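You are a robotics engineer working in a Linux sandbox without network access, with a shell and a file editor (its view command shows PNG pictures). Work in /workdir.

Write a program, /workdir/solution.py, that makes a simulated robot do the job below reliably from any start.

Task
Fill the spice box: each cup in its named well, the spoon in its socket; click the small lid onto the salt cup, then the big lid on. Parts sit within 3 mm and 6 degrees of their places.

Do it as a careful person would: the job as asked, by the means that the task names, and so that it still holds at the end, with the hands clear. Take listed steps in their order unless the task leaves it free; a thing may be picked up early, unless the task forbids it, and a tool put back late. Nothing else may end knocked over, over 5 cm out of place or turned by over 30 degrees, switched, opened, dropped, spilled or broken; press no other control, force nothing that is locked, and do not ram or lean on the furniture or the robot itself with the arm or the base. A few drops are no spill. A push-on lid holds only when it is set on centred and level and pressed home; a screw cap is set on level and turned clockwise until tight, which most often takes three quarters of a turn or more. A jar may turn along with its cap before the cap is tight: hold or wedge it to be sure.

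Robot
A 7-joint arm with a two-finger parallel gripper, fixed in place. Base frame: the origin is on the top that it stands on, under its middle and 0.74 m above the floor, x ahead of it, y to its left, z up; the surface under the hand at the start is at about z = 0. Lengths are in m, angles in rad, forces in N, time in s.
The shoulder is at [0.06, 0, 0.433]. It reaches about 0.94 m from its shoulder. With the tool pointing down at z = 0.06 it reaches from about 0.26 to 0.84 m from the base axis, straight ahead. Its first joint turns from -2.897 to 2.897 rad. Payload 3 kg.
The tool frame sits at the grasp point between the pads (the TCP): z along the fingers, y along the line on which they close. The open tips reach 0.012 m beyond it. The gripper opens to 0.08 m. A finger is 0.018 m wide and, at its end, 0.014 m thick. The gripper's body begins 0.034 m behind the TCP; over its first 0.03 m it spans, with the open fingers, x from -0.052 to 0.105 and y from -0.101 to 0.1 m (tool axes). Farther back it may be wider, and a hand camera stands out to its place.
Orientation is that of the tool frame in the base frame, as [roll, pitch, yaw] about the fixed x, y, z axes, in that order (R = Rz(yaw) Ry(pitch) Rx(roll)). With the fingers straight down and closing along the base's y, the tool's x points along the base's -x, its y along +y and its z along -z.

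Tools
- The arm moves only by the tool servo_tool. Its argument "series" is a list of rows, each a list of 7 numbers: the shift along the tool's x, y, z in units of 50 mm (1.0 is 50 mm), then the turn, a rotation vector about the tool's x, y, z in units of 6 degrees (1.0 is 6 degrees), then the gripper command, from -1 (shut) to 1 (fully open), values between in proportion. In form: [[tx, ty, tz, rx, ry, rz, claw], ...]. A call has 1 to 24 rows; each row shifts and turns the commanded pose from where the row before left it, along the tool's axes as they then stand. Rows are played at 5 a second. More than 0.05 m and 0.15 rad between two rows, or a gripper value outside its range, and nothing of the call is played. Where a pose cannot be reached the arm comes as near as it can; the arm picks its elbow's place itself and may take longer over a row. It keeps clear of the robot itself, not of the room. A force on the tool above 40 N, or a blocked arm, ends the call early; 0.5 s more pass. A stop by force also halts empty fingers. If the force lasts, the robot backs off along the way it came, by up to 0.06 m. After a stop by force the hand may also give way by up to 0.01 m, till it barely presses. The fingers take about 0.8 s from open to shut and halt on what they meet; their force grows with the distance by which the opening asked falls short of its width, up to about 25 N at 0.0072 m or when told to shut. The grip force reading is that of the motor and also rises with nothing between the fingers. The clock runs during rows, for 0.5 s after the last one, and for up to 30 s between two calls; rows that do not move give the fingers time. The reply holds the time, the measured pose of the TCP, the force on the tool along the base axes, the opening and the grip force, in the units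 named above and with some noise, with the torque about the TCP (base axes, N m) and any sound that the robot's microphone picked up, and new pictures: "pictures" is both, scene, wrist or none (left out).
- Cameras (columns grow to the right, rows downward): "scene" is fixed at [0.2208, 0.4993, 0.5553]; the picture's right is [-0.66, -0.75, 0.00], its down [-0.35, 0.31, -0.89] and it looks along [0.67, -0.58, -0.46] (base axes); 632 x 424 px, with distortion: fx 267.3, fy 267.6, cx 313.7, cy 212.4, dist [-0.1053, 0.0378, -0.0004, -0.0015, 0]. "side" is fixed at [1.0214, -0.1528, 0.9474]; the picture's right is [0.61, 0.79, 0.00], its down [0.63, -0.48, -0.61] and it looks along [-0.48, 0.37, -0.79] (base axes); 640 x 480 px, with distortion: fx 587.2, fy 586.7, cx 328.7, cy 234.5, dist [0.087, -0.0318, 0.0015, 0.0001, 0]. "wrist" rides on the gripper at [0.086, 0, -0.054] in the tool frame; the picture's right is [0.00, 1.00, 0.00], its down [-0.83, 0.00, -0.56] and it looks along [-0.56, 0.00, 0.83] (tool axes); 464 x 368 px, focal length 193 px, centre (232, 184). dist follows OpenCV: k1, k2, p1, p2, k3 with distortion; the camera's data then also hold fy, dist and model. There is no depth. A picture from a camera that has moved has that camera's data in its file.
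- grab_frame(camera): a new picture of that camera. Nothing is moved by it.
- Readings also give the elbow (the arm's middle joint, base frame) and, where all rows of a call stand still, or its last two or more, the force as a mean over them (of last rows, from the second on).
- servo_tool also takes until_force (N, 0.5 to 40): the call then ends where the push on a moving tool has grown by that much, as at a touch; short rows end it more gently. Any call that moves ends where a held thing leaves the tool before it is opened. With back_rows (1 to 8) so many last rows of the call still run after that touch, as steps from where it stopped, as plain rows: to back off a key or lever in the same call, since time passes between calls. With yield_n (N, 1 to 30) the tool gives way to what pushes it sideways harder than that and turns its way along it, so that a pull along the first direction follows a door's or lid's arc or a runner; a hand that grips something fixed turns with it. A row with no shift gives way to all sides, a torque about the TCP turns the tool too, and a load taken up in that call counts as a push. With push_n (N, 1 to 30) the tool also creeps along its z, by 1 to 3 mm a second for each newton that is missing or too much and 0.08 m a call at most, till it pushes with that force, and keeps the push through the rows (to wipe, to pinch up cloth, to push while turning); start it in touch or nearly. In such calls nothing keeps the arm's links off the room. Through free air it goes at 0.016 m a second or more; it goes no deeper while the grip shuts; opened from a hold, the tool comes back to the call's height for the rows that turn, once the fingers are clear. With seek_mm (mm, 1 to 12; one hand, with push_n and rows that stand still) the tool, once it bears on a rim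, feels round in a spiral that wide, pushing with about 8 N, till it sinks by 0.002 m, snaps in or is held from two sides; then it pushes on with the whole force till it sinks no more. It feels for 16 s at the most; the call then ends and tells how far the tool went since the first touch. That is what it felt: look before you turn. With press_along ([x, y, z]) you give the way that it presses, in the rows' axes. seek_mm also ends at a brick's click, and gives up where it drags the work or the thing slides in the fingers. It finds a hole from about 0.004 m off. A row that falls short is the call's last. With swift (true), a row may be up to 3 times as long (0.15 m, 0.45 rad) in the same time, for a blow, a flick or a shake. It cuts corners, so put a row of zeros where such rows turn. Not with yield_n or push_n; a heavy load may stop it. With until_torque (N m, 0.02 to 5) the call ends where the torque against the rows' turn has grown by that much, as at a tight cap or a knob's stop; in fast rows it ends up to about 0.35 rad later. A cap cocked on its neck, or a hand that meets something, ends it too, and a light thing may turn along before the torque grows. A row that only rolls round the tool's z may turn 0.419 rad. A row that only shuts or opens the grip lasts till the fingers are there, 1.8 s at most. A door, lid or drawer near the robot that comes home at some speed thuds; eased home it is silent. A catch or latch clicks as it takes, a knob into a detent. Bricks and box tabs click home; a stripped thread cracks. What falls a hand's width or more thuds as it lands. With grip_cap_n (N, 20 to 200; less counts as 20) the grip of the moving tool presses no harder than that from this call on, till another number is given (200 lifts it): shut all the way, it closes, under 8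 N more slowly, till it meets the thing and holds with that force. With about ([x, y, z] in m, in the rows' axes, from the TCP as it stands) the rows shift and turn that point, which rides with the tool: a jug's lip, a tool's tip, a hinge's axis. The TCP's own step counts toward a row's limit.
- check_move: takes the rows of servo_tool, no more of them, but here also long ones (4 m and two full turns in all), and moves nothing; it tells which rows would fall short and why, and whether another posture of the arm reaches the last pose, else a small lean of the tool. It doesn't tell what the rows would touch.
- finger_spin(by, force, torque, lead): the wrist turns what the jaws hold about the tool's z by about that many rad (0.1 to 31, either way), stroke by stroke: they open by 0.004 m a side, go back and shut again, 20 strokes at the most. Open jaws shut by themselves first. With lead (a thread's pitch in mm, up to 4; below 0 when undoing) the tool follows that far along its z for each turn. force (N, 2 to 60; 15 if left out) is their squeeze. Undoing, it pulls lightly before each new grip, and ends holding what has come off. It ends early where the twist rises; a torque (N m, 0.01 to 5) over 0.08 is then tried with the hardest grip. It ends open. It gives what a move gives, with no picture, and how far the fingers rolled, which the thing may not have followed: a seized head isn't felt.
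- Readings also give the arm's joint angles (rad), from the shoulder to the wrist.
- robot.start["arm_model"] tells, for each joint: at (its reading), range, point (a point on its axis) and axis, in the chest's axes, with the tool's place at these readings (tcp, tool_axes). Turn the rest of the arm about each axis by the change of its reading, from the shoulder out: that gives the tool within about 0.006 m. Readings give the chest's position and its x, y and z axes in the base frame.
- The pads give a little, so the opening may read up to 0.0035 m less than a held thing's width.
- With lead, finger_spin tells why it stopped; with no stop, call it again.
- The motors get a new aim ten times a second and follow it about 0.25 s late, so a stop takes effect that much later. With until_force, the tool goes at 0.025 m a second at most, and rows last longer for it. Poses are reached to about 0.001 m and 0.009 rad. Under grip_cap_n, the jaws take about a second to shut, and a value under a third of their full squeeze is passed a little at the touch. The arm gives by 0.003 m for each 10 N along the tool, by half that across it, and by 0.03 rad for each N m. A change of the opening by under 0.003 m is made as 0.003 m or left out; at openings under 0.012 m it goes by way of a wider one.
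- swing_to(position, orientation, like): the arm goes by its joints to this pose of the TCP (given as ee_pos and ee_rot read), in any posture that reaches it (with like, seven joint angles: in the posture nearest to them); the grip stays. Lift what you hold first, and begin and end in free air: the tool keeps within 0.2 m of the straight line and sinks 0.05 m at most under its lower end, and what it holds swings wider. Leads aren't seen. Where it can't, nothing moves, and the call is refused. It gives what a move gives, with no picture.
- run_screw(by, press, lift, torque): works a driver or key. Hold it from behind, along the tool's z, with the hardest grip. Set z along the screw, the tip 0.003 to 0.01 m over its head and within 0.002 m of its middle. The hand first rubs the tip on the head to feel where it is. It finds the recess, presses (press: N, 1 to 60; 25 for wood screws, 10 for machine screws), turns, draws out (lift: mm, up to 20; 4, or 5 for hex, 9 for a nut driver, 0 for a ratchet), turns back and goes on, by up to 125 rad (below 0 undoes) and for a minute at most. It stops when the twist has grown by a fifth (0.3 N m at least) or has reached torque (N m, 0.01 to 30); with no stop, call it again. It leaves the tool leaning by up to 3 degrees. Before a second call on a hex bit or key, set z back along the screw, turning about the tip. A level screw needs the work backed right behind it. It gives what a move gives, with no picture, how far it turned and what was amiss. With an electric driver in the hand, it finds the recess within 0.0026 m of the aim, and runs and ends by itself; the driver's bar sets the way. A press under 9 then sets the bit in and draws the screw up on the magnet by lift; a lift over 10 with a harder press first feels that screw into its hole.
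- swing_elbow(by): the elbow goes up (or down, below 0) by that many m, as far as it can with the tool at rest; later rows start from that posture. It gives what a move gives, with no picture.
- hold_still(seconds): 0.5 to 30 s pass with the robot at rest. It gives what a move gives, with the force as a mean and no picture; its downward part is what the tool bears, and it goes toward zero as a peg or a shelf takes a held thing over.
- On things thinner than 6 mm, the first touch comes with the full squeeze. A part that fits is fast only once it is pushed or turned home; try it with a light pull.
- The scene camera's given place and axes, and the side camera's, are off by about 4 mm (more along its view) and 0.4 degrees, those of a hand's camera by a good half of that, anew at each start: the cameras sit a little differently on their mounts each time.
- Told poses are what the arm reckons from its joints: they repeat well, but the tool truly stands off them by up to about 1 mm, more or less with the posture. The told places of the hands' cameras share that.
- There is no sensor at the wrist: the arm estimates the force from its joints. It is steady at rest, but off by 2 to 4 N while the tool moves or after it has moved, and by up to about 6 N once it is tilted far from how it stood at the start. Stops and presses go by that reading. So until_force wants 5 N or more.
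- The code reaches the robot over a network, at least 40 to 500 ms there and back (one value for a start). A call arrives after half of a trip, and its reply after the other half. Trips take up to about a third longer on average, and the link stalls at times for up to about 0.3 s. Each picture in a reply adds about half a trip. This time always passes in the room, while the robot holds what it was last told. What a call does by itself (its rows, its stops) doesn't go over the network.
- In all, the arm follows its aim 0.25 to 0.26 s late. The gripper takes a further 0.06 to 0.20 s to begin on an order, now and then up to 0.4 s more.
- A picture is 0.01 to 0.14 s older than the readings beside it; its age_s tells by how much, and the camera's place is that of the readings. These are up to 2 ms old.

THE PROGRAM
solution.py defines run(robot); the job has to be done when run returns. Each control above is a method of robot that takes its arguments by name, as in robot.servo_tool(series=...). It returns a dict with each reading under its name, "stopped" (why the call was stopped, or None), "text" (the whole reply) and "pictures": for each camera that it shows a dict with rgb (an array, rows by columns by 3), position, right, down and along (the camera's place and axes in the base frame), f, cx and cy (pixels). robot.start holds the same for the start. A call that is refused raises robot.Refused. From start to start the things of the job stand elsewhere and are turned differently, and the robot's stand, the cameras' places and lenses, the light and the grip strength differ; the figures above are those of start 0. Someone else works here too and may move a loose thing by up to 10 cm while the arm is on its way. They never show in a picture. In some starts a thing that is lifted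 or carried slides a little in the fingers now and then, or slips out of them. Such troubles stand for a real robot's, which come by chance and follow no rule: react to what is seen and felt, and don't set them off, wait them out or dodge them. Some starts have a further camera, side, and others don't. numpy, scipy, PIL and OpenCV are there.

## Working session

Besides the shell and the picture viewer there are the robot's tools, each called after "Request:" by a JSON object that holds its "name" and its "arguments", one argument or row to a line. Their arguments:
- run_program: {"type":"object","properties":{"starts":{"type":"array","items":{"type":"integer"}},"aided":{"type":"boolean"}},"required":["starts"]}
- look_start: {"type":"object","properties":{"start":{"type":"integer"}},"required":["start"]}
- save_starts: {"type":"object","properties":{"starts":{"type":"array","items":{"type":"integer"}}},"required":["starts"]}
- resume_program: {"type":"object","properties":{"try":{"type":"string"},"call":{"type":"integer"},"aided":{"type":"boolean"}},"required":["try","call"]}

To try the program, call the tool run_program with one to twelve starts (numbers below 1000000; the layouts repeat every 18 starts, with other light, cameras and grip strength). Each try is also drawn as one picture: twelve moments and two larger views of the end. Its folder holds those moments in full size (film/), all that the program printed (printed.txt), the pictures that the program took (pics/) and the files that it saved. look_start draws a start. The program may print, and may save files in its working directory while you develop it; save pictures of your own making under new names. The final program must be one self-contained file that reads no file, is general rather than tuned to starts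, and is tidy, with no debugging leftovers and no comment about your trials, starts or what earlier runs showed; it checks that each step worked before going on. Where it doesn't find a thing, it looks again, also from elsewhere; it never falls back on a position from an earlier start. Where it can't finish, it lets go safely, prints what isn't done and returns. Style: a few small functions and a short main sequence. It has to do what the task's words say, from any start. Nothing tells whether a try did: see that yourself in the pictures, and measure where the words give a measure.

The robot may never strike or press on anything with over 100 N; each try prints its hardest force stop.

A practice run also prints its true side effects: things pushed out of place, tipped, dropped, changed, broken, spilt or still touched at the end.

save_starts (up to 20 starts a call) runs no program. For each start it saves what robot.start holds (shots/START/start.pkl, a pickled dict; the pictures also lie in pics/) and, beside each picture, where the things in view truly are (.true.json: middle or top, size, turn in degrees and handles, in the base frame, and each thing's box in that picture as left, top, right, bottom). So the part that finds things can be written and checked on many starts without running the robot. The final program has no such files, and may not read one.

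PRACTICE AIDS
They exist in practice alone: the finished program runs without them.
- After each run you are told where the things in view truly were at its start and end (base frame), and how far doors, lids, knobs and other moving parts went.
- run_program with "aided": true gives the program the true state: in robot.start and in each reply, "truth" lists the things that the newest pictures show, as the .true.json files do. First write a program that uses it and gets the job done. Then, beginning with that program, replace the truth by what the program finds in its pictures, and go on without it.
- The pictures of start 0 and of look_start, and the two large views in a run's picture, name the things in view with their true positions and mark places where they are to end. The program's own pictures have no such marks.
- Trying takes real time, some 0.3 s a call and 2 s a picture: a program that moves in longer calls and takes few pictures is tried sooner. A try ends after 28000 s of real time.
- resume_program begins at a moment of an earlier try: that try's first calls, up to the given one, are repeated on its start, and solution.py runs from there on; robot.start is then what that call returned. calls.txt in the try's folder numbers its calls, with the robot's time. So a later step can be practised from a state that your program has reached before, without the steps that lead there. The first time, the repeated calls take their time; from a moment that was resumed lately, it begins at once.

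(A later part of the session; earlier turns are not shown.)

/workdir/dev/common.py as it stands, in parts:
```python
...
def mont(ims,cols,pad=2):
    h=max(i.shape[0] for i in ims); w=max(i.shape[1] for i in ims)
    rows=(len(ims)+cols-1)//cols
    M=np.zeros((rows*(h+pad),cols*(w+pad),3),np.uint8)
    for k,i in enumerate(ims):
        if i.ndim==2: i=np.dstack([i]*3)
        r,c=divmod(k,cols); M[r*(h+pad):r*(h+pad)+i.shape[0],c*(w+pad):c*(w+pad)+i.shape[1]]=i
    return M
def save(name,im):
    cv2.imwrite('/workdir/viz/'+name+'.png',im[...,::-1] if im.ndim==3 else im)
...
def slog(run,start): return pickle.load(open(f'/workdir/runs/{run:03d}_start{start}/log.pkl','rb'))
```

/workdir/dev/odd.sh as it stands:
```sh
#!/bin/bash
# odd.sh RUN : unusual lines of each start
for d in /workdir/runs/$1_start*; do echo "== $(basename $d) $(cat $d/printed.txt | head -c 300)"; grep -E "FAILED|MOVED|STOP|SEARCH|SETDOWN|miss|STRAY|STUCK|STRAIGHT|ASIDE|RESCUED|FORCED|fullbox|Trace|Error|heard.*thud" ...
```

```bash
cd /workdir; cp dev/sol.py dev/sol_v5.py; dev/odd.sh 028 125 | grep -v "fullbox" | head -90; ls runs/028_start100
```

```text
== 028_start100 
 167.5     poke miss [1.1 0.7 9.1]
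== 028_start101 
  34.8   SEARCH fennel [ 0.2061 -0.0223  0.0475]
  69.7   STRAIGHT [ 0.4  0.   0.3  2.6 -0.   0.5  0. ]
 208.4   ASIDE [ 0.2061 -0.0223  0.0475] h+179 t+30 r0.148 -> [0.3877 0.1527 0.0475] h+15 t+30 r0.362
 219.9   ASIDE [ 0.208  -0.0294  0.0474] h+176 t+30 r0.151 -> [0.3877 0.1527 0.0475] h+15 t+30 r0.362
 242.8   SETDOWN [0.3877 0.1527 0.0475] h+15 t+30 r0.362
 250.9   STRAIGHT [ 0.5  0.  -0.1  2.6  0.   0.5 -0. ]
== 028_start102 
  48.5   STOP stopped in row 6: the held thing left the tool; the commanded pose is now the measured one [0.5444, 0.2775, 0.0
 109.3   STRAY turmeric [0.5447 0.2764 0.0464] err [-0.  1. -1.] lean 1 true 0
 109.3   RESCUED turmeric False
 169.3     poke miss [ 0.2 -0.9  9.3]
== 028_start103 
  41.8   SEARCH spoon [0.5282 0.3039 0.028 ]
  54.9   MOVED turmeric cup [0.559, 0.262, 0.026] [0.573, 0.289, 0.026]
  58.8   MOVED turmeric cup [0.573, 0.289, 0.026] [0.567, 0.286, 0.026]
  61.2   pick FAILED [0.5594 0.2609 0.0449] h-44 t+0 r0.563 off None q [ 0.5  0.7 -0.   2.1  0.1  0.4  0.7]
 226.3     poke miss [-0.4  0.7  8.3]
 257.6     poke miss [-0.2 -0.   8.9]
 260.8     poke miss [-0.5 -0.1  9.3]
 297.3   in_place FAILED sup 0.95 [0.34, 0.22, 0.034] 0
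== 028_start104 
  65.7     poke miss [0.5 0.5 9.1]
 117.7   MOVED cumin cup [0.267, -0.311, 0.026] [0.284, -0.26, 0.026]
 120.5   MOVED cumin cup [0.284, -0.26, 0.026] [0.297, -0.218, 0.026]
 124.9   pick FAILED [ 0.2674 -0.3107  0.0449] h-42 t+0 r0.374 off None q [-1.4  0.5  0.2  2.6 -1.1  0.1  1.6]
 152.4     poke miss [0.7 0.2 9.1]
 156.7     poke miss [1.1 0.8 9.6]
 161.0     poke miss [ 1.3 -0.3 11.5]
 165.4     poke miss [ 1.  -0.1  9.4]
 169.5     poke miss [ 0.9 -0.2 11.8]
 173.8     poke miss [ 0.3 -0.3 11.1]
 175.2   seat FAILED [ 0.5888 -0.3163  0.047 ] h-42 t+0 r0.616
 184.7   SETDOWN [ 0.2975 -0.2173  0.0448] h+15 t+0 r0.322
 425.9   MOVED big lid [0.852, -0.262, 0.024] [0.835, -0.255, 0.024]
== 028_start105 
 226.8   MOVED fennel cup [0.267, 0.025, 0.026] [0.321, 0.021, 0.026]
 231.4   pick FAILED [0.2671 0.0245 0.0465] h+5 t-15 r0.209 off None q [-0.1  0.4  0.   3.  -0.8  0.1  0.5]
== 028_start106 
  40.6   SEARCH fennel [ 0.1909 -0.1136  0.0475]
  49.6   STRAIGHT [-0.3  0.   0.1  2.6 -0.   0.5  0. ]
 124.6   STOP stopped in row 6: the held thing left the tool; the commanded pose is now the measured one [0.3132, 0.0079, 0.0
 184.9   STRAY lentils [0.3101 0.0057 0.0465] err [ 0. -0. -1.] lean 0 true 0
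 184.9   RESCUED lentils False
 288.8     poke miss [-0.6 -0.   9.5]
 292.3     poke miss [-1.4 -0.2 19.2]
 295.9     poke miss [-0.8  0.6  9.9]
 299.4     poke miss [-1.9 -0.2 18.8]
 302.9     poke miss [-0.6  0.3 19.2]
 306.6     poke miss [-1.9  0.1 18.4]
 307.6   seat FAILED [0.5541 0.1587 0.0491] h+71 t-20 r0.519
 316.5   SETDOWN [ 0.2545 -0.0541  0.047 ] h+34 t-20 r0.202
== 028_start107 
 140.5     poke miss [0.9 0.2 9.4]
 143.6     poke miss [ 0.6 -0.5  9.8]
== 028_start108 
  36.9   SEARCH fennel [ 0.2525 -0.058   0.0475]
  40.0   SEARCH spoon [0.4775 0.107  0.028 ]
 171.3   STOP stopped in row 5: the held thing left the tool; the commanded pose is now the measured one [0.4013, 0.0265, 0.1
 230.6   STRAY chilli [0.3542 0.0056 0.047 ] err [ 0.  1. -1.] lean 1 true 0
 230.6   RESCUED chilli False
 265.1     poke miss [1.4 0.  9.7]
 268.5     poke miss [ 1.6 -0.5 11.6]
 272.3     poke miss [ 1.4 -0.8  8.9]
 275.9     poke miss [ 1.2 -0.6 11.2]
 279.5     poke miss [ 1.3 -0.7 11.3]
 283.3     poke miss [ 1.1  0.6 10. ]
 284.4   seat FAILED [0.5707 0.2163 0.047 ] h+73 t+0 r0.555
 292.9   SETDOWN [0.3542 0.0057 0.0444] h+75 t+0 r0.294
 313.2     poke miss [ 0.8 -0.4  8.8]
 349.0     poke miss [0.1 0.2 8.8]
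 460.9   MOVED big lid [0.813, 0.408, 0.024] [0.803, 0.403, 0.024]
 484.0   MOVED big lid [0.803, 0.403, 0.024] [0.79, 0.397, 0.024]
== 028_start109 
 105.8   MOVED cumin cup [0.363, 0.195, 0.026] [0.339, 0.201, 0.026]
 108.5   MOVED cumin cup [0.339, 0.201, 0.026] [0.31, 0.208, 0.026]
 112.8   pick FAILED [0.3626 0.194  0.0449] h-52 t+0 r0.359 off None q [ 0.4  0.5  0.   2.7 -0.9  0.   1.6]
 199.2     poke miss [-0.   0.7  8.3]
== 028_start110 
  38.2   SEARCH fennel [ 0.2025 -0.0275  0.0475]
  62.4     poke miss [-0.  0. 14.]
  65.7     poke miss [-0.5 -0.5 14.1]
  69.0     poke miss [ 0.2  0.2 14.2]
  72.5     poke miss [-1.   0.2 14. ]
  75.8     poke miss [-0.  -0.3 14. ]
  79.2     poke miss [ 0.4  1.  14.4]
  80.1   seat FAILED [0.5679 0.3576 0.047 ] h+16 t+0 r0.621
  88.2   SETDOWN [0.3863 0.1509 0.0449] h+16 t+0 r0.360
calls.txt
dbg.txt
film
film.png
log.pkl
pics
printed.txt
solution.py
```

```bash
cd /workdir; dev/odd.sh 028 125 | grep -v "fullbox" | tail -n +91; sed -n 1,22p runs/028_start110/dbg.txt | cut -c1-140
```

```text
 160.7   STOP stopped in row 6: the held thing left the tool; the commanded pose is now the measured one [0.3952, 0.0221, 0.0
 219.0   STRAY cumin [0.397  0.0249 0.0467] err [-0. -0. -1.] lean 0 true 0
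 219.0   RESCUED cumin False
 242.7   MOVED cumin cup [0.397, 0.025, 0.026] [0.387, 0.056, 0.026]
 245.5   MOVED cumin cup [0.387, 0.056, 0.026] [0.371, 0.106, 0.026]
 249.7   pick FAILED [0.3971 0.0249 0.0442] h-23 t+0 r0.338 off None q [ 0.1  0.4  0.   2.8  0.2 -0.1  0.3]
 266.2   STOP stopped in row 6: the held thing left the tool; the commanded pose is now the measured one [0.3713, 0.1067, 0.0
 325.3   STRAY cumin [0.371  0.1062 0.0466] err [ 0. -0. -1.] lean 1 true 0
 325.3   RESCUED cumin False
 363.8     poke miss [0.3 0.4 8.5]
 367.6     poke miss [-0.5  0.3  9.3]
 439.4   ASIDE [ 0.2025 -0.0275  0.0475] h+176 t+30 r0.145 -> [0.3971 0.0249 0.0475] h+16 t+25 r0.338
 450.3   ASIDE [ 0.2071 -0.03    0.0474] h+177 t+30 r0.150 -> [0.3971 0.0249 0.0475] h+16 t+25 r0.338
 474.3   SETDOWN [0.3971 0.0249 0.0475] h+16 t+25 r0.338
 482.4   STRAIGHT [ 0.1  0.  -0.   2.6  0.   0.5 -0. ]
== 028_start111 
 195.3     poke miss [-0.1  0.9  8.6]
 199.4     poke miss [0.2 0.5 9.6]
 203.4     poke miss [0.8 0.9 8.6]
 207.6     poke miss [-0.3  1.3  9.2]
 211.4     poke miss [ 0.   1.6 11.5]
 215.2     poke miss [ 0.8  1.4 14.3]
 216.3   seat FAILED [0.3493 0.0401 0.047 ] h+11 t+0 r0.292
 226.0   SETDOWN [ 0.7043 -0.1881  0.0449] h+11 t+0 r0.671
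 264.3   MOVED fennel cup [0.689, -0.316, 0.026] [0.678, -0.256, 0.026]
 271.7   pick FAILED [ 0.6886 -0.3154  0.0449] h-39 t+0 r0.703 off None q [-0.6  1.   0.2  1.5 -0.2  0.7  0.8]
 297.7     poke miss [ 0.3  1.2 14.8]
 301.2     poke miss [ 1.   1.7 16.4]
 304.9     poke miss [ 0.9  1.6 16.5]
 308.6     poke miss [ 1.4  1.3 15.3]
 312.3     poke miss [ 0.9  1.2 17. ]
 316.0     poke miss [ 0.9  1.1 16. ]
 317.1   seat FAILED [ 0.3996 -0.004   0.047 ] h-40 t+0 r0.340
 326.5   SETDOWN [ 0.6777 -0.2557  0.0449] h+17 t+0 r0.669
 350.0     poke miss [0.6 0.5 9. ]
 353.9     poke miss [0.4 1.1 9.9]
 357.9     poke miss [ 1.6  1.3 15. ]
 361.7     poke miss [ 0.4  1.1 15.5]
 365.6     poke miss [ 0.6  0.5 11.7]
 369.6     poke miss [ 0.9  1.  15. ]
 370.7   seat FAILED [ 0.4002 -0.0039  0.047 ] h-40 t+0 r0.340
 380.6   SETDOWN [ 0.678  -0.2532  0.0448] h-39 t+0 r0.668
 435.0     poke miss [ 0.5 -0.4  9.4]
 513.1   SEARCH big lid [0.1652 0.27   0.02  ]
  25.6 mount [0.58 0.9  0.62] [-0.35 -0.06  0.23] err [-0.6  0.4]
  38.2   SEARCH fennel [ 0.2025 -0.0275  0.0475]
  38.2 SURVEY {'turmeric': 56, 'mustard': 116, 'lentils': 176, 'fennel': 236, 'chilli': 296, 'cumin': 356, 'spoon': 146}
  44.9 PART turmeric [0.3863 0.1509 0.0474] err [-0.7 -0.1] sup 1.00
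  54.0   pick ok [0.3863 0.1509 0.0449] h+16 t+0 r0.360 off [0.6 0.  4.5] q [-0.   0.5  0.2  2.6 -1.2  0.1  0.7]
  58.4   box ok [0.5305 0.3025] 55.78 err [-0.5  0.5] sup 0.81
  62.4     poke miss [-0.  0. 14.]
  65.7     poke miss [-0.5 -0.5 14.1]
  69.0     poke miss [ 0.2  0.2 14.2]
  72.5     poke miss [-1.   0.2 14. ]
  75.8     poke miss [-0.  -0.3 14. ]
  79.2     poke miss [ 0.4  1.  14.4]
  80.1   seat FAILED [0.5679 0.3576 0.047 ] h+16 t+0 r0.621
  88.2   SETDOWN [0.3863 0.1509 0.0449] h+16 t+0 r0.360
  93.1 PART turmeric [0.3869 0.1514 0.0473] err [-0.1  0.4] sup 1.00
 101.5   pick ok [0.3869 0.1514 0.0448] h+16 t+0 r0.360 off [0.4 0.  2. ] q [ 0.   0.5  0.2  2.6 -1.1  0.1  0.6]
 105.8   box ok [0.5306 0.3025] 55.82 err [-0.4 -0.5] sup 0.79
 110.4     poke ok [ 0.2  0.  -0.2]
 113.1   seat ok [0.568  0.3576 0.047 ] h+16 t+0 r0.621
 116.0   box ok [0.5307 0.3029] 55.83 err [-0.3 -0.1] sup 0.85
 116.0   in_place ok sup 0.99 [0.568, 0.358, 0.028] 0
 122.8 PART lentils [0.3268 0.091  0.0474] err [-0.2 -0. ] sup 1.00
```

Request:
{"name": "run_program", "arguments": {
  "starts": [112,113,114,115,116,117,118,119,120,121,122,123],
  "aided": true
}}

```text
start 112: the program ran to its end; ended at 448 s after 210 calls; force stops 0; side effects: none; picture: runs/029_start112/film.png
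truly, at the start (base frame, m): spice box middle [0.244, 0.29, 0.027], turned 87.0 degrees; salt cup middle [0.359, -0.106, 0.026], turned 87.0 degrees; turmeric cup middle [0.273, 0.069, 0.026], turned 87.0 degrees; mustard cup middle [0.354, -0.191, 0.026], turned 87.0 degrees; lentils cup middle [0.268, -0.015, 0.026], turned 87.0 degrees; fennel cup middle [0.258, -0.185, 0.026], turned 87.0 degrees; chilli cup middle [0.263, -0.1, 0.026], turned 87.0 degrees; cumin cup middle [0.364, -0.021, 0.026], turned 87.0 degrees; spice spoon middle [0.324, 0.117, 0.032], turned 87.0 degrees; small lid middle [0.371, 0.064, 0.015], turned 87.0 degrees; big lid middle [0.301, 0.581, 0.024], turned 64.0 degrees
truly, at the end (base frame, m): spice box middle [0.244, 0.29, 0.027], turned 87.0 degrees; salt cup middle [0.243, 0.29, 0.028], turned 92.0 degrees; turmeric cup middle [0.246, 0.356, 0.028], turned 142.0 degrees; mustard cup middle [0.188, 0.326, 0.028], turned -167.0 degrees; lentils cup middle [0.183, 0.259, 0.028], turned 153.0 degrees; fennel cup middle [0.241, 0.222, 0.028], turned 178.0 degrees; chilli cup middle [0.3, 0.254, 0.028], turned -108.0 degrees; cumin cup middle [0.303, 0.32, 0.028], turned 143.0 degrees; spice spoon middle [0.158, 0.295, 0.034], turned 88.0 degrees; small lid middle [0.243, 0.29, 0.053], turned 133.0 degrees; big lid middle [0.244, 0.29, 0.068], turned 54.0 degrees; blue tray middle [0.314, -0.048, 0.014], turned 86.0 degrees

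start 113: the program ran to its end; ended at 519 s after 215 calls; force stops 0; side effects: none; picture: runs/029_start113/film.png
truly, at the start (base frame, m): spice box middle [0.254, 0.505, 0.027], turned 95.0 degrees; salt cup middle [0.363, 0.11, 0.026], turned 90.0 degrees; turmeric cup middle [0.267, 0.28, 0.026], turned 90.0 degrees; mustard cup middle [0.363, 0.025, 0.026], turned 90.0 degrees; lentils cup middle [0.267, 0.195, 0.026], turned 90.0 degrees; fennel cup middle [0.267, 0.025, 0.026], turned 90.0 degrees; chilli cup middle [0.267, 0.11, 0.026], turned 90.0 degrees; cumin cup middle [0.363, 0.195, 0.026], turned 90.0 degrees; spice spoon middle [0.315, 0.33, 0.032], turned 90.0 degrees; small lid middle [0.365, 0.28, 0.015], turned 90.0 degrees; big lid middle [0.285, 0.781, 0.024], turned 93.0 degrees
truly, at the end (base frame, m): spice box middle [0.254, 0.505, 0.027], turned 95.0 degrees; salt cup middle [0.254, 0.505, 0.028], turned 140.0 degrees; turmeric cup middle [0.249, 0.572, 0.028], turned 110.0 degrees; mustard cup middle [0.193, 0.534, 0.028], turned 165.0 degrees; lentils cup middle [0.199, 0.468, 0.028], turned 50.0 degrees; fennel cup middle [0.26, 0.438, 0.028], turned 175.0 degrees; chilli cup middle [0.315, 0.476, 0.028], turned 170.0 degrees; cumin cup middle [0.309, 0.544, 0.028], turned 134.0 degrees; spice spoon middle [0.169, 0.498, 0.034], turned 95.0 degrees; small lid middle [0.254, 0.505, 0.053], turned 115.0 degrees; big lid middle [0.254, 0.505, 0.068], turned 55.0 degrees; blue tray middle [0.315, 0.165, 0.014], turned 90.0 degrees

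start 114: the program ran to its end; ended at 411 s after 219 calls; force stops 0; side effects: none; picture: runs/029_start114/film.png
truly, at the start (base frame, m): spice box middle [0.548, 0.282, 0.027], turned 50.0 degrees; salt cup middle [0.334, -0.037, 0.026], turned 45.0 degrees; turmeric cup middle [0.387, 0.151, 0.026], turned 45.0 degrees; mustard cup middle [0.274, -0.098, 0.026], turned 45.0 degrees; lentils cup middle [0.327, 0.091, 0.026], turned 45.0 degrees; fennel cup middle [0.206, -0.03, 0.026], turned 45.0 degrees; chilli cup middle [0.267, 0.03, 0.026], turned 45.0 degrees; cumin cup middle [0.395, 0.023, 0.026], turned 45.0 degrees; spice spoon middle [0.456, 0.152, 0.032], turned 45.0 degrees; small lid middle [0.456, 0.081, 0.015], turned 45.0 degrees; big lid middle [0.782, 0.448, 0.024], turned 36.0 degrees; blue tray middle [0.339, 0.035, 0.014], turned 45.0 degrees
truly, at the end (base frame, m): spice box middle [0.546, 0.282, 0.027], turned 50.0 degrees; salt cup middle [0.545, 0.282, 0.028], turned 86.0 degrees; turmeric cup middle [0.588, 0.334, 0.028], turned 50.0 degrees; mustard cup middle [0.523, 0.346, 0.028], turned 50.0 degrees; lentils cup middle [0.479, 0.294, 0.028], turned 60.0 degrees; fennel cup middle [0.502, 0.231, 0.028], turned -80.0 degrees; chilli cup middle [0.568, 0.22, 0.028], turned 135.0 degrees; cumin cup middle [0.612, 0.271, 0.028], turned 60.0 degrees; spice spoon middle [0.48, 0.337, 0.034], turned 51.0 degrees; small lid middle [0.545, 0.282, 0.053], turned 65.0 degrees; big lid middle [0.546, 0.282, 0.068], turned 47.0 degrees; blue tray middle [0.34, 0.035, 0.014], turned 45.0 degrees

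start 115: the program ran to its end; ended at 366 s after 175 calls; force stops 0; side effects: none; picture: runs/029_start115/film.png
truly, at the start (base frame, m): spice box middle [0.505, -0.258, 0.027], turned -1.0 degrees; salt cup middle [0.093, -0.358, 0.026], turned -2.0 degrees; turmeric cup middle [0.267, -0.269, 0.026], turned -2.0 degrees; mustard cup middle [0.008, -0.355, 0.026], turned -2.0 degrees; lentils cup middle [0.182, -0.266, 0.026], turned -2.0 degrees; fennel cup middle [0.012, -0.259, 0.026], turned -2.0 degrees; chilli cup middle [0.097, -0.262, 0.026], turned -2.0 degrees; cumin cup middle [0.178, -0.362, 0.026], turned -2.0 degrees; spice spoon middle [0.315, -0.319, 0.032], turned -2.0 degrees; small lid middle [0.263, -0.367, 0.015], turned -2.0 degrees; big lid middle [0.77, -0.272, 0.024], turned -9.0 degrees; blue tray middle [0.15, -0.312, 0.014], turned -2.0 degrees
truly, at the end (base frame, m): spice box middle [0.505, -0.258, 0.027], turned -1.0 degrees; salt cup middle [0.505, -0.258, 0.028], turned 53.0 degrees; turmeric cup middle [0.573, -0.26, 0.028], turned 23.0 degrees; mustard cup middle [0.54, -0.202, 0.028], turned 72.0 degrees; lentils cup middle [0.473, -0.2, 0.028], turned 37.0 degrees; fennel cup middle [0.439, -0.257, 0.028], turned 63.0 degrees; chilli cup middle [0.47, -0.316, 0.028], turned 43.0 degrees; cumin cup middle [0.537, -0.318, 0.028], turned 42.0 degrees; spice spoon middle [0.507, -0.172, 0.034], turned 0.0 degrees; small lid middle [0.505, -0.258, 0.053], turned 28.0 degrees; big lid middle [0.505, -0.258, 0.068], turned -19.0 degrees; blue tray middle [0.15, -0.314, 0.014], turned -3.0 degrees

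start 116: the program ran to its end; ended at 33 s after 22 calls; force stops 0; side effects: none; picture: runs/029_start116/film.png
truly, at the start (base frame, m): spice box middle [0.563, 0.141, 0.027], turned 41.0 degrees; salt cup middle [0.334, -0.179, 0.026], turned 45.0 degrees; turmeric cup middle [0.387, 0.009, 0.026], turned 45.0 degrees; mustard cup middle [0.274, -0.239, 0.026], turned 45.0 degrees; lentils cup middle [0.327, -0.051, 0.026], turned 45.0 degrees; fennel cup middle [0.206, -0.171, 0.026], turned 45.0 degrees; chilli cup middle [0.267, -0.111, 0.026], turned 45.0 degrees; cumin cup middle [0.395, -0.119, 0.026], turned 45.0 degrees; spice spoon middle [0.456, 0.011, 0.032], turned 45.0 degrees; small lid middle [0.456, -0.06, 0.015], turned 45.0 degrees; big lid middle [0.73, 0.324, 0.024], turned 47.0 degrees
truly, at the end (base frame, m): spice box middle [0.563, 0.141, 0.027], turned 41.0 degrees; salt cup middle [0.334, -0.179, 0.026], turned 45.0 degrees; turmeric cup middle [0.387, 0.009, 0.026], turned 45.0 degrees; mustard cup middle [0.274, -0.239, 0.026], turned 45.0 degrees; lentils cup middle [0.327, -0.051, 0.026], turned 45.0 degrees; fennel cup middle [0.206, -0.171, 0.026], turned 45.0 degrees; chilli cup middle [0.267, -0.111, 0.026], turned 45.0 degrees; cumin cup middle [0.395, -0.119, 0.026], turned 45.0 degrees; spice spoon middle [0.456, 0.011, 0.032], turned 45.0 degrees; small lid middle [0.456, -0.06, 0.015], turned 45.0 degrees; big lid middle [0.73, 0.324, 0.024], turned 47.0 degrees; blue tray middle [0.339, -0.106, 0.014], turned 45.0 degrees
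Stopped: the box cannot be made out. Not in place: salt, turmeric, mustard, lentils, fennel, chilli, cumin, spoon, small lid, big lid.

start 117: the program ran to its end; ended at 380 s after 195 calls; force stops 0; side effects: none; picture: runs/029_start117/film.png
truly, at the start (base frame, m): spice box middle [0.541, 0.244, 0.027], turned 51.0 degrees; salt cup middle [0.312, -0.117, 0.026], turned 39.0 degrees; turmeric cup middle [0.385, 0.064, 0.026], turned 39.0 degrees; mustard cup middle [0.245, -0.17, 0.026], turned 39.0 degrees; lentils cup middle [0.318, 0.011, 0.026], turned 39.0 degrees; fennel cup middle [0.185, -0.095, 0.026], turned 39.0 degrees; chilli cup middle [0.252, -0.042, 0.026], turned 39.0 degrees; cumin cup middle [0.378, -0.064, 0.026], turned 39.0 degrees; spice spoon middle [0.454, 0.058, 0.032], turned 39.0 degrees; small lid middle [0.446, -0.013, 0.015], turned 39.0 degrees; big lid middle [0.728, 0.422, 0.024], turned 45.0 degrees; blue tray middle [0.325, -0.045, 0.014], turned 39.0 degrees
truly, at the end (base frame, m): spice box middle [0.541, 0.243, 0.027], turned 51.0 degrees; salt cup middle [0.541, 0.243, 0.028], turned 88.0 degrees; turmeric cup middle [0.584, 0.294, 0.028], turned 58.0 degrees; mustard cup middle [0.518, 0.305, 0.028], turned 38.0 degrees; lentils cup middle [0.474, 0.254, 0.028], turned 68.0 degrees; fennel cup middle [0.498, 0.19, 0.028], turned 74.0 degrees; chilli cup middle [0.564, 0.18, 0.028], turned 128.0 degrees; cumin cup middle [0.607, 0.231, 0.028], turned 73.0 degrees; spice spoon middle [0.474, 0.297, 0.034], turned 51.0 degrees; small lid middle [0.541, 0.243, 0.053], turned 68.0 degrees; big lid middle [0.541, 0.243, 0.068], turned 39.0 degrees; blue tray middle [0.325, -0.046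, 0.014], turned 38.0 degrees

start 118: the program ran to its end; ended at 325 s after 171 calls; force stops 0; side effects: none; picture: runs/029_start118/film.png
truly, at the start (base frame, m): spice box middle [0.557, 0.14, 0.027], turned 46.0 degrees; salt cup middle [0.334, -0.179, 0.026], turned 45.0 degrees; turmeric cup middle [0.387, 0.009, 0.026], turned 45.0 degrees; mustard cup middle [0.274, -0.239, 0.026], turned 45.0 degrees; lentils cup middle [0.327, -0.051, 0.026], turned 45.0 degrees; fennel cup middle [0.206, -0.171, 0.026], turned 45.0 degrees; chilli cup middle [0.267, -0.111, 0.026], turned 45.0 degrees; cumin cup middle [0.395, -0.119, 0.026], turned 45.0 degrees; spice spoon middle [0.456, 0.011, 0.032], turned 45.0 degrees; small lid middle [0.456, -0.06, 0.015], turned 45.0 degrees; big lid middle [0.795, 0.309, 0.024], turned 26.0 degrees; blue tray middle [0.339, -0.106, 0.014], turned 45.0 degrees
truly, at the end (base frame, m): spice box middle [0.557, 0.141, 0.027], turned 46.0 degrees; salt cup middle [0.557, 0.141, 0.028], turned 95.0 degrees; turmeric cup middle [0.604, 0.189, 0.028], turned 65.0 degrees; mustard cup middle [0.538, 0.206, 0.028], turned 115.0 degrees; lentils cup middle [0.493, 0.157, 0.028], turned 75.0 degrees; fennel cup middle [0.511, 0.092, 0.028], turned 94.0 degrees; chilli cup middle [0.576, 0.076, 0.028], turned 125.0 degrees; cumin cup middle [0.622, 0.125, 0.028], turned 70.0 degrees; spice spoon middle [0.496, 0.2, 0.034], turned 46.0 degrees; small lid middle [0.557, 0.141, 0.053], turned 69.0 degrees; big lid middle [0.557, 0.141, 0.068], turned 31.0 degrees; blue tray middle [0.34, -0.106, 0.014], turned 45.0 degrees

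start 119: the program ran to its end; ended at 379 s after 188 calls; force stops 0; side effects: none; picture: runs/029_start119/film.png
truly, at the start (base frame, m): spice box middle [0.523, 0.313, 0.027], turned 49.0 degrees; salt cup middle [0.334, -0.037, 0.026], turned 45.0 degrees; turmeric cup middle [0.387, 0.151, 0.026], turned 45.0 degrees; mustard cup middle [0.274, -0.098, 0.026], turned 45.0 degrees; lentils cup middle [0.327, 0.091, 0.026], turned 45.0 degrees; fennel cup middle [0.206, -0.03, 0.026], turned 45.0 degrees; chilli cup middle [0.267, 0.03, 0.026], turned 45.0 degrees; cumin cup middle [0.395, 0.023, 0.026], turned 45.0 degrees; spice spoon middle [0.456, 0.152, 0.032], turned 45.0 degrees; small lid middle [0.456, 0.081, 0.015], turned 45.0 degrees; big lid middle [0.734, 0.476, 0.024], turned 46.0 degrees; blue tray middle [0.339, 0.035, 0.014], turned 45.0 degrees
truly, at the end (base frame, m): spice box middle [0.522, 0.313, 0.027], turned 49.0 degrees; salt cup middle [0.522, 0.312, 0.028], turned 85.0 degrees; mustard cup middle [0.5, 0.377, 0.028], turned 50.0 degrees; lentils cup middle [0.456, 0.326, 0.028], turned 66.0 degrees; fennel cup middle [0.477, 0.263, 0.028], turned -75.0 degrees; chilli cup middle [0.544, 0.249, 0.028], turned 130.0 degrees; cumin cup middle [0.588, 0.301, 0.028], turned 70.0 degrees; spice spoon middle [0.458, 0.37, 0.034], turned 50.0 degrees; small lid middle [0.522, 0.312, 0.053], turned 70.0 degrees; big lid middle [0.522, 0.313, 0.068], turned -119.0 degrees; blue tray middle [0.34, 0.035, 0.014], turned 45.0 degrees

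start 120: the program ran to its end; ended at 553 s after 262 calls; force stops 0; side effects: none; picture: runs/029_start120/film.png
truly, at the start (base frame, m): spice box middle [0.316, 0.278, 0.027], turned -159.0 degrees; salt cup middle [0.724, 0.356, 0.026], turned 174.0 degrees; turmeric cup middle [0.545, 0.277, 0.026], turned 174.0 degrees; mustard cup middle [0.808, 0.347, 0.026], turned 174.0 degrees; lentils cup middle [0.629, 0.269, 0.026], turned 174.0 degrees; fennel cup middle [0.799, 0.252, 0.026], turned 174.0 degrees; chilli cup middle [0.714, 0.26, 0.026], turned 174.0 degrees; cumin cup middle [0.639, 0.364, 0.026], turned 174.0 degrees; spice spoon middle [0.5, 0.33, 0.032], turned 174.0 degrees; small lid middle [0.555, 0.375, 0.015], turned 174.0 degrees; big lid middle [0.023, 0.31, 0.024], turned 173.0 degrees; blue tray middle [0.664, 0.313, 0.014], turned 174.0 degrees
truly, at the end (base frame, m): spice box middle [0.316, 0.277, 0.027], turned -159.0 degrees; salt cup middle [0.316, 0.276, 0.028], turned -167.0 degrees; turmeric cup middle [0.254, 0.252, 0.028], turned -155.0 degrees; mustard cup middle [0.306, 0.21, 0.028], turned 54.0 degrees; lentils cup middle [0.369, 0.234, 0.028], turned -176.0 degrees; fennel cup middle [0.378, 0.3, 0.028], turned -161.0 degrees; chilli cup middle [0.326, 0.343, 0.028], turned -155.0 degrees; cumin cup middle [0.264, 0.318, 0.028], turned -161.0 degrees; spice spoon middle [0.347, 0.197, 0.034], turned -157.0 degrees; small lid middle [0.316, 0.276, 0.053], turned -175.0 degrees; big lid middle [0.316, 0.277, 0.068], turned 4.0 degrees; blue tray middle [0.664, 0.313, 0.014], turned 174.0 degrees

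start 121: the program ran to its end; ended at 466 s after 210 calls; force stops 0; side effects: none; picture: runs/029_start121/film.png
truly, at the start (base frame, m): spice box middle [0.334, 0.306, 0.027], turned -176.0 degrees; salt cup middle [0.72, 0.372, 0.026], turned -175.0 degrees; turmeric cup middle [0.559, 0.262, 0.026], turned -175.0 degrees; mustard cup middle [0.804, 0.38, 0.026], turned -175.0 degrees; lentils cup middle [0.644, 0.269, 0.026], turned -175.0 degrees; fennel cup middle [0.813, 0.285, 0.026], turned -175.0 degrees; chilli cup middle [0.728, 0.277, 0.026], turned -175.0 degrees; cumin cup middle [0.635, 0.365, 0.026], turned -175.0 degrees; spice spoon middle [0.505, 0.305, 0.032], turned -175.0 degrees; small lid middle [0.55, 0.359, 0.015], turned -175.0 degrees; big lid middle [0.06, 0.293, 0.024], turned 173.0 degrees; blue tray middle [0.669, 0.32, 0.014], turned -175.0 degrees
truly, at the end (base frame, m): spice box middle [0.334, 0.306, 0.027], turned -176.0 degrees; salt cup middle [0.334, 0.306, 0.028], turned -155.0 degrees; turmeric cup middle [0.267, 0.302, 0.028], turned -146.0 degrees; mustard cup middle [0.304, 0.246, 0.028], turned 46.0 degrees; lentils cup middle [0.371, 0.25, 0.028], turned -160.0 degrees; fennel cup middle [0.401, 0.311, 0.028], turned 178.0 degrees; chilli cup middle [0.363, 0.366, 0.028], turned -144.0 degrees; cumin cup middle [0.297, 0.361, 0.028], turned -137.0 degrees; spice spoon middle [0.34, 0.22, 0.034], turned -176.0 degrees; small lid middle [0.334, 0.306, 0.053], turned -164.0 degrees; big lid middle [0.334, 0.306, 0.068], turned -21.0 degrees; blue tray middle [0.669, 0.32, 0.014], turned -175.0 degrees

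start 122: the program ran to its end; ended at 454 s after 215 calls; force stops 0; side effects: none; picture: runs/029_start122/film.png
truly, at the start (base frame, m): spice box middle [0.558, -0.258, 0.027], turned -3.0 degrees; salt cup middle [0.183, -0.306, 0.026], turned -3.0 degrees; turmeric cup middle [0.358, -0.22, 0.026], turned -3.0 degrees; mustard cup middle [0.098, -0.301, 0.026], turned -3.0 degrees; lentils cup middle [0.273, -0.215, 0.026], turned -3.0 degrees; fennel cup middle [0.103, -0.206, 0.026], turned -3.0 degrees; chilli cup middle [0.188, -0.21, 0.026], turned -3.0 degrees; cumin cup middle [0.267, -0.311, 0.026], turned -3.0 degrees; spice spoon middle [0.405, -0.271, 0.032], turned -3.0 degrees; small lid middle [0.352, -0.318, 0.015], turned -3.0 degrees; big lid middle [0.852, -0.262, 0.024], turned 6.0 degrees; blue tray middle [0.24, -0.261, 0.014], turned -3.0 degrees
truly, at the end (base frame, m): spice box middle [0.559, -0.258, 0.027], turned -3.0 degrees; salt cup middle [0.559, -0.257, 0.028], turned 37.0 degrees; turmeric cup middle [0.626, -0.261, 0.028], turned 7.0 degrees; mustard cup middle [0.596, -0.202, 0.028], turned 56.0 degrees; lentils cup middle [0.529, -0.198, 0.028], turned 23.0 degrees; fennel cup middle [0.492, -0.254, 0.028], turned 45.0 degrees; chilli cup middle [0.522, -0.314, 0.028], turned 52.0 degrees; cumin cup middle [0.59, -0.317, 0.028], turned 21.0 degrees; spice spoon middle [0.564, -0.173, 0.034], turned -4.0 degrees; small lid middle [0.559, -0.257, 0.053], turned 17.0 degrees; big lid middle [0.559, -0.258, 0.068], turned -154.0 degrees; blue tray middle [0.24, -0.261, 0.014], turned -3.0 degrees

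start 123: the program ran to its end; ended at 341 s after 172 calls; force stops 0; side effects: none; picture: runs/029_start123/film.png
truly, at the start (base frame, m): spice box middle [0.26, 0.492, 0.027], turned 91.0 degrees; salt cup middle [0.363, 0.11, 0.026], turned 90.0 degrees; turmeric cup middle [0.267, 0.28, 0.026], turned 90.0 degrees; mustard cup middle [0.363, 0.025, 0.026], turned 90.0 degrees; lentils cup middle [0.267, 0.195, 0.026], turned 90.0 degrees; fennel cup middle [0.267, 0.025, 0.026], turned 90.0 degrees; chilli cup middle [0.267, 0.11, 0.026], turned 90.0 degrees; cumin cup middle [0.363, 0.195, 0.026], turned 90.0 degrees; spice spoon middle [0.315, 0.33, 0.032], turned 90.0 degrees; small lid middle [0.365, 0.28, 0.015], turned 90.0 degrees; big lid middle [0.289, 0.76, 0.024], turned 106.0 degrees; blue tray middle [0.315, 0.165, 0.014], turned 90.0 degrees
truly, at the end (base frame, m): spice box middle [0.259, 0.491, 0.027], turned 91.0 degrees; salt cup middle [0.259, 0.491, 0.028], turned 140.0 degrees; turmeric cup middle [0.257, 0.558, 0.028], turned 102.0 degrees; mustard cup middle [0.2, 0.523, 0.028], turned 160.0 degrees; lentils cup middle [0.202, 0.456, 0.028], turned 105.0 degrees; fennel cup middle [0.26, 0.424, 0.028], turned 169.0 degrees; chilli cup middle [0.318, 0.459, 0.028], turned 164.0 degrees; cumin cup middle [0.316, 0.525, 0.028], turned 134.0 degrees; spice spoon middle [0.173, 0.489, 0.034], turned 91.0 degrees; small lid middle [0.259, 0.491, 0.053], turned 115.0 degrees; big lid middle [0.259, 0.491, 0.068], turned 101.0 degrees; blue tray middle [0.315, 0.165, 0.014], turned 90.0 degrees
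```

```bash
cd /workdir; cat runs/029_start116/dbg.txt; grep -A8 "PART turmeric" runs/029_start119/dbg.txt | cut -c1-130; cd dev; python3 - <<'EOF'
from common import *
import sol
from sol import *
L=slog(29,116); ims=[]
for e in L:
    for k,p in (e.get('pictures') or {}).items():
        if e['what']=='start': continue
        print(e.get('t'),e['tag'],k,e.get('where',{}).get('box'))
        im=p['rgb'].copy()
        if k=='wrist': ims.append(im)
d=[e for e in L if e['what']=='grab_frame'][0]['pictures']['scene']['rgb']
save('a',mont([cv2.resize(d,(464,368))]+ims[:7],4))
EOF
```

```text
  15.7   SEARCH box [ 0.2727 -0.1923  0.0535]
  27.4   SEARCH box [ 0.2727 -0.1923  0.0535]
  32.3   STUCK the box cannot be made out
  45.6 PART turmeric [0.3865 0.1508 0.0474] err [-0.5 -0.2] sup 1.00
  54.2   pick ok [0.3865 0.1508 0.0449] h+19 t+0 r0.360 off [0.4 0.  4.4] q [-0.1  0.5  0.3  2.6 -1.3  0.1  0.7]
  58.4   box ok [0.5226 0.3136] 48.81 err [-0.4  0.6] sup 0.86
  62.8     poke ok [-0.2  0.3 -0.2]
  65.6   seat ok [0.5664 0.3637 0.047 ] h+18 t+0 r0.624
  68.4   box ok [0.5228 0.3138] 48.86 err [-0.2  0.8] sup 0.81
  68.4   in_place ok sup 1.00 [0.566, 0.364, 0.028] 0
  75.0 PART lentils [0.3263 0.0906 0.0474] err [-0.7 -0.4] sup 1.00
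  83.7   pick ok [0.3263 0.0906 0.0449] h-40 t+0 r0.281 off [0.3 0.  2.2] q [ 0.7  0.5 -0.5  2.9 -1.  -0.3  1.6]
None survey  scene None
None survey  side None
8.8 survey  wrist [ 0.2727 -0.1923  0.0535]
11.0 survey  wrist [ 0.2898 -0.1444  0.0535]
15.7 survey /search box wrist [ 0.2898 -0.1444  0.0535]
None survey /search box scene [ 0.2898 -0.1444  0.0535]
None survey /search box side [ 0.2898 -0.1444  0.0535]
20.6 survey  wrist [ 0.2727 -0.1923  0.0535]
22.8 survey  wrist [ 0.2898 -0.1444  0.0535]
27.4 survey /search box wrist [ 0.2898 -0.1444  0.0535]
None survey /search box scene [ 0.2898 -0.1444  0.0535]
None survey /search box side [ 0.2898 -0.1444  0.0535]
32.3 survey  wrist [ 0.2727 -0.1923  0.0535]
```

View /workdir/viz/a.png

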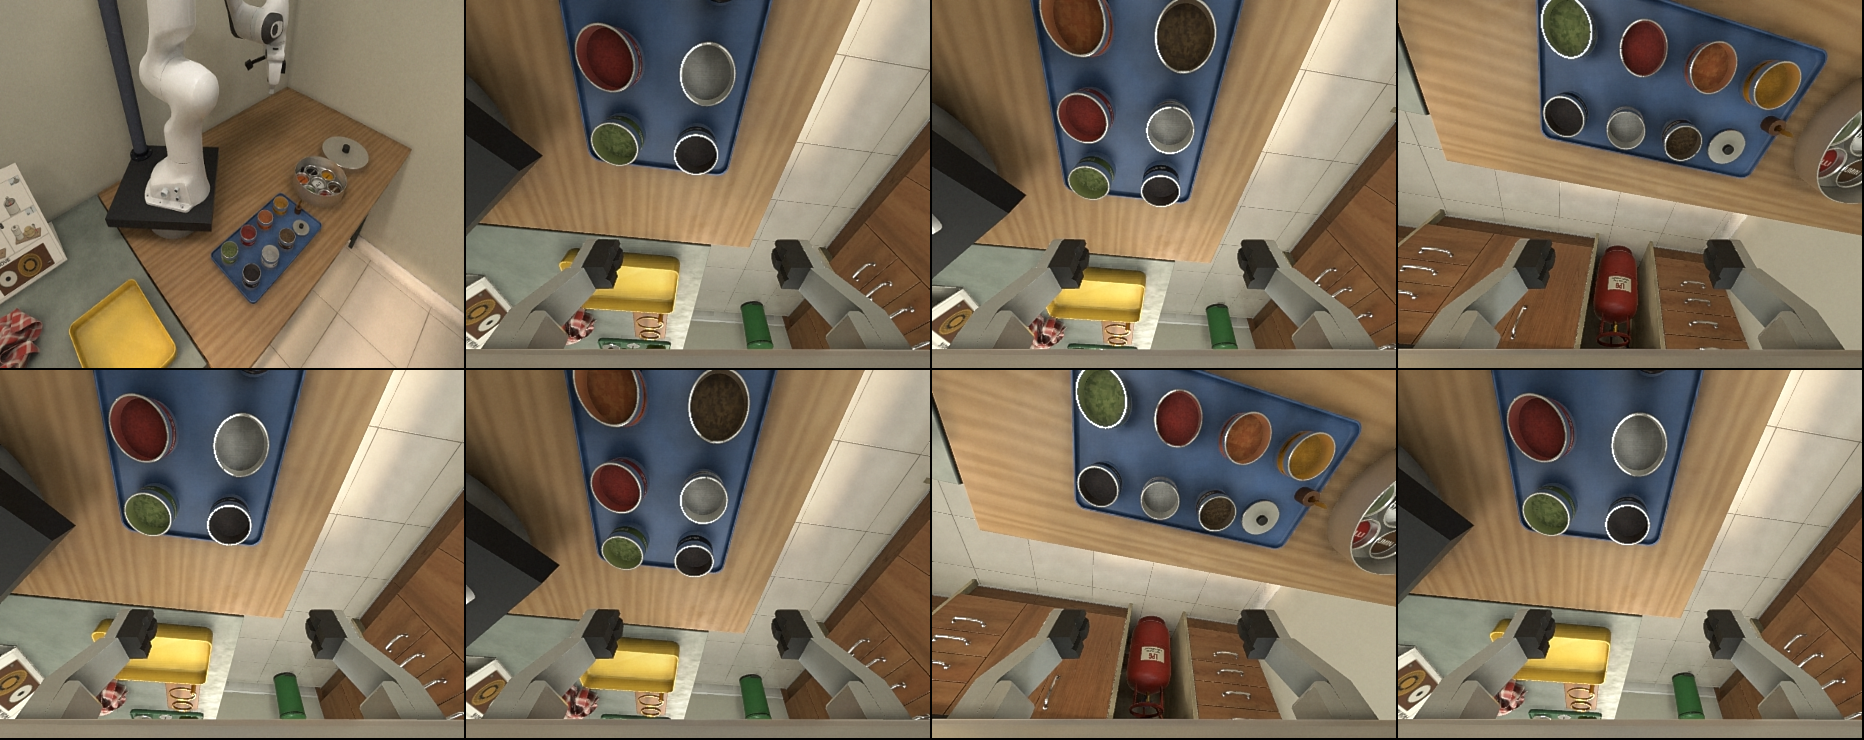

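Request:
{"name": "save_starts", "arguments": {
  "starts": [116,200,201,202,203,204,205,206,207,208,209,210,211,212,213,214,215,216,217,218]
}}

```text
shots/116: start.pkl, pics/000_scene.true.json, pics/000_wrist.true.json, pics/000_side.true.json
shots/200: start.pkl, pics/000_scene.true.json, pics/000_wrist.true.json, pics/000_side.true.json
shots/201: start.pkl, pics/000_scene.true.json, pics/000_wrist.true.json, pics/000_side.true.json
shots/202: start.pkl, pics/000_scene.true.json, pics/000_wrist.true.json, pics/000_side.true.json
shots/203: start.pkl, pics/000_scene.true.json, pics/000_wrist.true.json, pics/000_side.true.json
shots/204: start.pkl, pics/000_scene.true.json, pics/000_wrist.true.json, pics/000_side.true.json
shots/205: start.pkl, pics/000_scene.true.json, pics/000_wrist.true.json, pics/000_side.true.json
shots/206: start.pkl, pics/000_scene.true.json, pics/000_wrist.true.json, pics/000_side.true.json
shots/207: start.pkl, pics/000_scene.true.json, pics/000_wrist.true.json, pics/000_side.true.json
shots/208: start.pkl, pics/000_scene.true.json, pics/000_wrist.true.json, pics/000_side.true.json
shots/209: start.pkl, pics/000_scene.true.json, pics/000_wrist.true.json, pics/000_side.true.json
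shots/210: start.pkl, pics/000_scene.true.json, pics/000_wrist.true.json, pics/000_side.true.json
shots/211: start.pkl, pics/000_scene.true.json, pics/000_wrist.true.json, pics/000_side.true.json
shots/212: start.pkl, pics/000_scene.true.json, pics/000_wrist.true.json, pics/000_side.true.json
shots/213: start.pkl, pics/000_scene.true.json, pics/000_wrist.true.json, pics/000_side.true.json
shots/214: start.pkl, pics/000_scene.true.json, pics/000_wrist.true.json, pics/000_side.true.json
shots/215: start.pkl, pics/000_scene.true.json, pics/000_wrist.true.json, pics/000_side.true.json
shots/216: start.pkl, pics/000_scene.true.json, pics/000_wrist.true.json, pics/000_side.true.json
shots/217: start.pkl, pics/000_scene.true.json, pics/000_wrist.true.json, pics/000_side.true.json
shots/218: start.pkl, pics/000_scene.true.json, pics/000_wrist.true.json, pics/000_side.true.json
```

Request:
{"name": "save_starts", "arguments": {
  "starts": [219,220,221,222,223,224,225,226,227,228,229,230,231,232,233,234,235,236,237,238]
}}

```text
shots/219: start.pkl, pics/000_scene.true.json, pics/000_wrist.true.json, pics/000_side.true.json
shots/220: start.pkl, pics/000_scene.true.json, pics/000_wrist.true.json, pics/000_side.true.json
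shots/221: start.pkl, pics/000_scene.true.json, pics/000_wrist.true.json, pics/000_side.true.json
shots/222: start.pkl, pics/000_scene.true.json, pics/000_wrist.true.json, pics/000_side.true.json
shots/223: start.pkl, pics/000_scene.true.json, pics/000_wrist.true.json, pics/000_side.true.json
shots/224: start.pkl, pics/000_scene.true.json, pics/000_wrist.true.json, pics/000_side.true.json
shots/225: start.pkl, pics/000_scene.true.json, pics/000_wrist.true.json, pics/000_side.true.json
shots/226: start.pkl, pics/000_scene.true.json, pics/000_wrist.true.json, pics/000_side.true.json
shots/227: start.pkl, pics/000_scene.true.json, pics/000_wrist.true.json, pics/000_side.true.json
shots/228: start.pkl, pics/000_scene.true.json, pics/000_wrist.true.json, pics/000_side.true.json
shots/229: start.pkl, pics/000_scene.true.json, pics/000_wrist.true.json, pics/000_side.true.json
shots/230: start.pkl, pics/000_scene.true.json, pics/000_wrist.true.json, pics/000_side.true.json
shots/231: start.pkl, pics/000_scene.true.json, pics/000_wrist.true.json, pics/000_side.true.json
shots/232: start.pkl, pics/000_scene.true.json, pics/000_wrist.true.json, pics/000_side.true.json
shots/233: start.pkl, pics/000_scene.true.json, pics/000_wrist.true.json, pics/000_side.true.json
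shots/234: start.pkl, pics/000_scene.true.json, pics/000_wrist.true.json, pics/000_side.true.json
shots/235: start.pkl, pics/000_scene.true.json, pics/000_wrist.true.json, pics/000_side.true.json
shots/236: start.pkl, pics/000_scene.true.json, pics/000_wrist.true.json, pics/000_side.true.json
shots/237: start.pkl, pics/000_scene.true.json, pics/000_wrist.true.json, pics/000_side.true.json
shots/238: start.pkl, pics/000_scene.true.json, pics/000_wrist.true.json, pics/000_side.true.json
```

Request:
{"name": "save_starts", "arguments": {
  "starts": [239,240,241,242,243,244,245,246,247,248,249,250,251,252,253,254,255,256,257,258]
}}

```text
shots/239: start.pkl, pics/000_scene.true.json, pics/000_wrist.true.json, pics/000_side.true.json
shots/240: start.pkl, pics/000_scene.true.json, pics/000_wrist.true.json, pics/000_side.true.json
shots/241: start.pkl, pics/000_scene.true.json, pics/000_wrist.true.json, pics/000_side.true.json
shots/242: start.pkl, pics/000_scene.true.json, pics/000_wrist.true.json, pics/000_side.true.json
shots/243: start.pkl, pics/000_scene.true.json, pics/000_wrist.true.json, pics/000_side.true.json
shots/244: start.pkl, pics/000_scene.true.json, pics/000_wrist.true.json, pics/000_side.true.json
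shots/245: start.pkl, pics/000_scene.true.json, pics/000_wrist.true.json, pics/000_side.true.json
shots/246: start.pkl, pics/000_scene.true.json, pics/000_wrist.true.json, pics/000_side.true.json
shots/247: start.pkl, pics/000_scene.true.json, pics/000_wrist.true.json, pics/000_side.true.json
shots/248: start.pkl, pics/000_scene.true.json, pics/000_wrist.true.json, pics/000_side.true.json
shots/249: start.pkl, pics/000_scene.true.json, pics/000_wrist.true.json, pics/000_side.true.json
shots/250: start.pkl, pics/000_scene.true.json, pics/000_wrist.true.json, pics/000_side.true.json
shots/251: start.pkl, pics/000_scene.true.json, pics/000_wrist.true.json, pics/000_side.true.json
shots/252: start.pkl, pics/000_scene.true.json, pics/000_wrist.true.json, pics/000_side.true.json
shots/253: start.pkl, pics/000_scene.true.json, pics/000_wrist.true.json, pics/000_side.true.json
shots/254: start.pkl, pics/000_scene.true.json, pics/000_wrist.true.json, pics/000_side.true.json
shots/255: start.pkl, pics/000_scene.true.json, pics/000_wrist.true.json, pics/000_side.true.json
shots/256: start.pkl, pics/000_scene.true.json, pics/000_wrist.true.json, pics/000_side.true.json
shots/257: start.pkl, pics/000_scene.true.json, pics/000_wrist.true.json, pics/000_side.true.json
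shots/258: start.pkl, pics/000_scene.true.json, pics/000_wrist.true.json, pics/000_side.true.json
```

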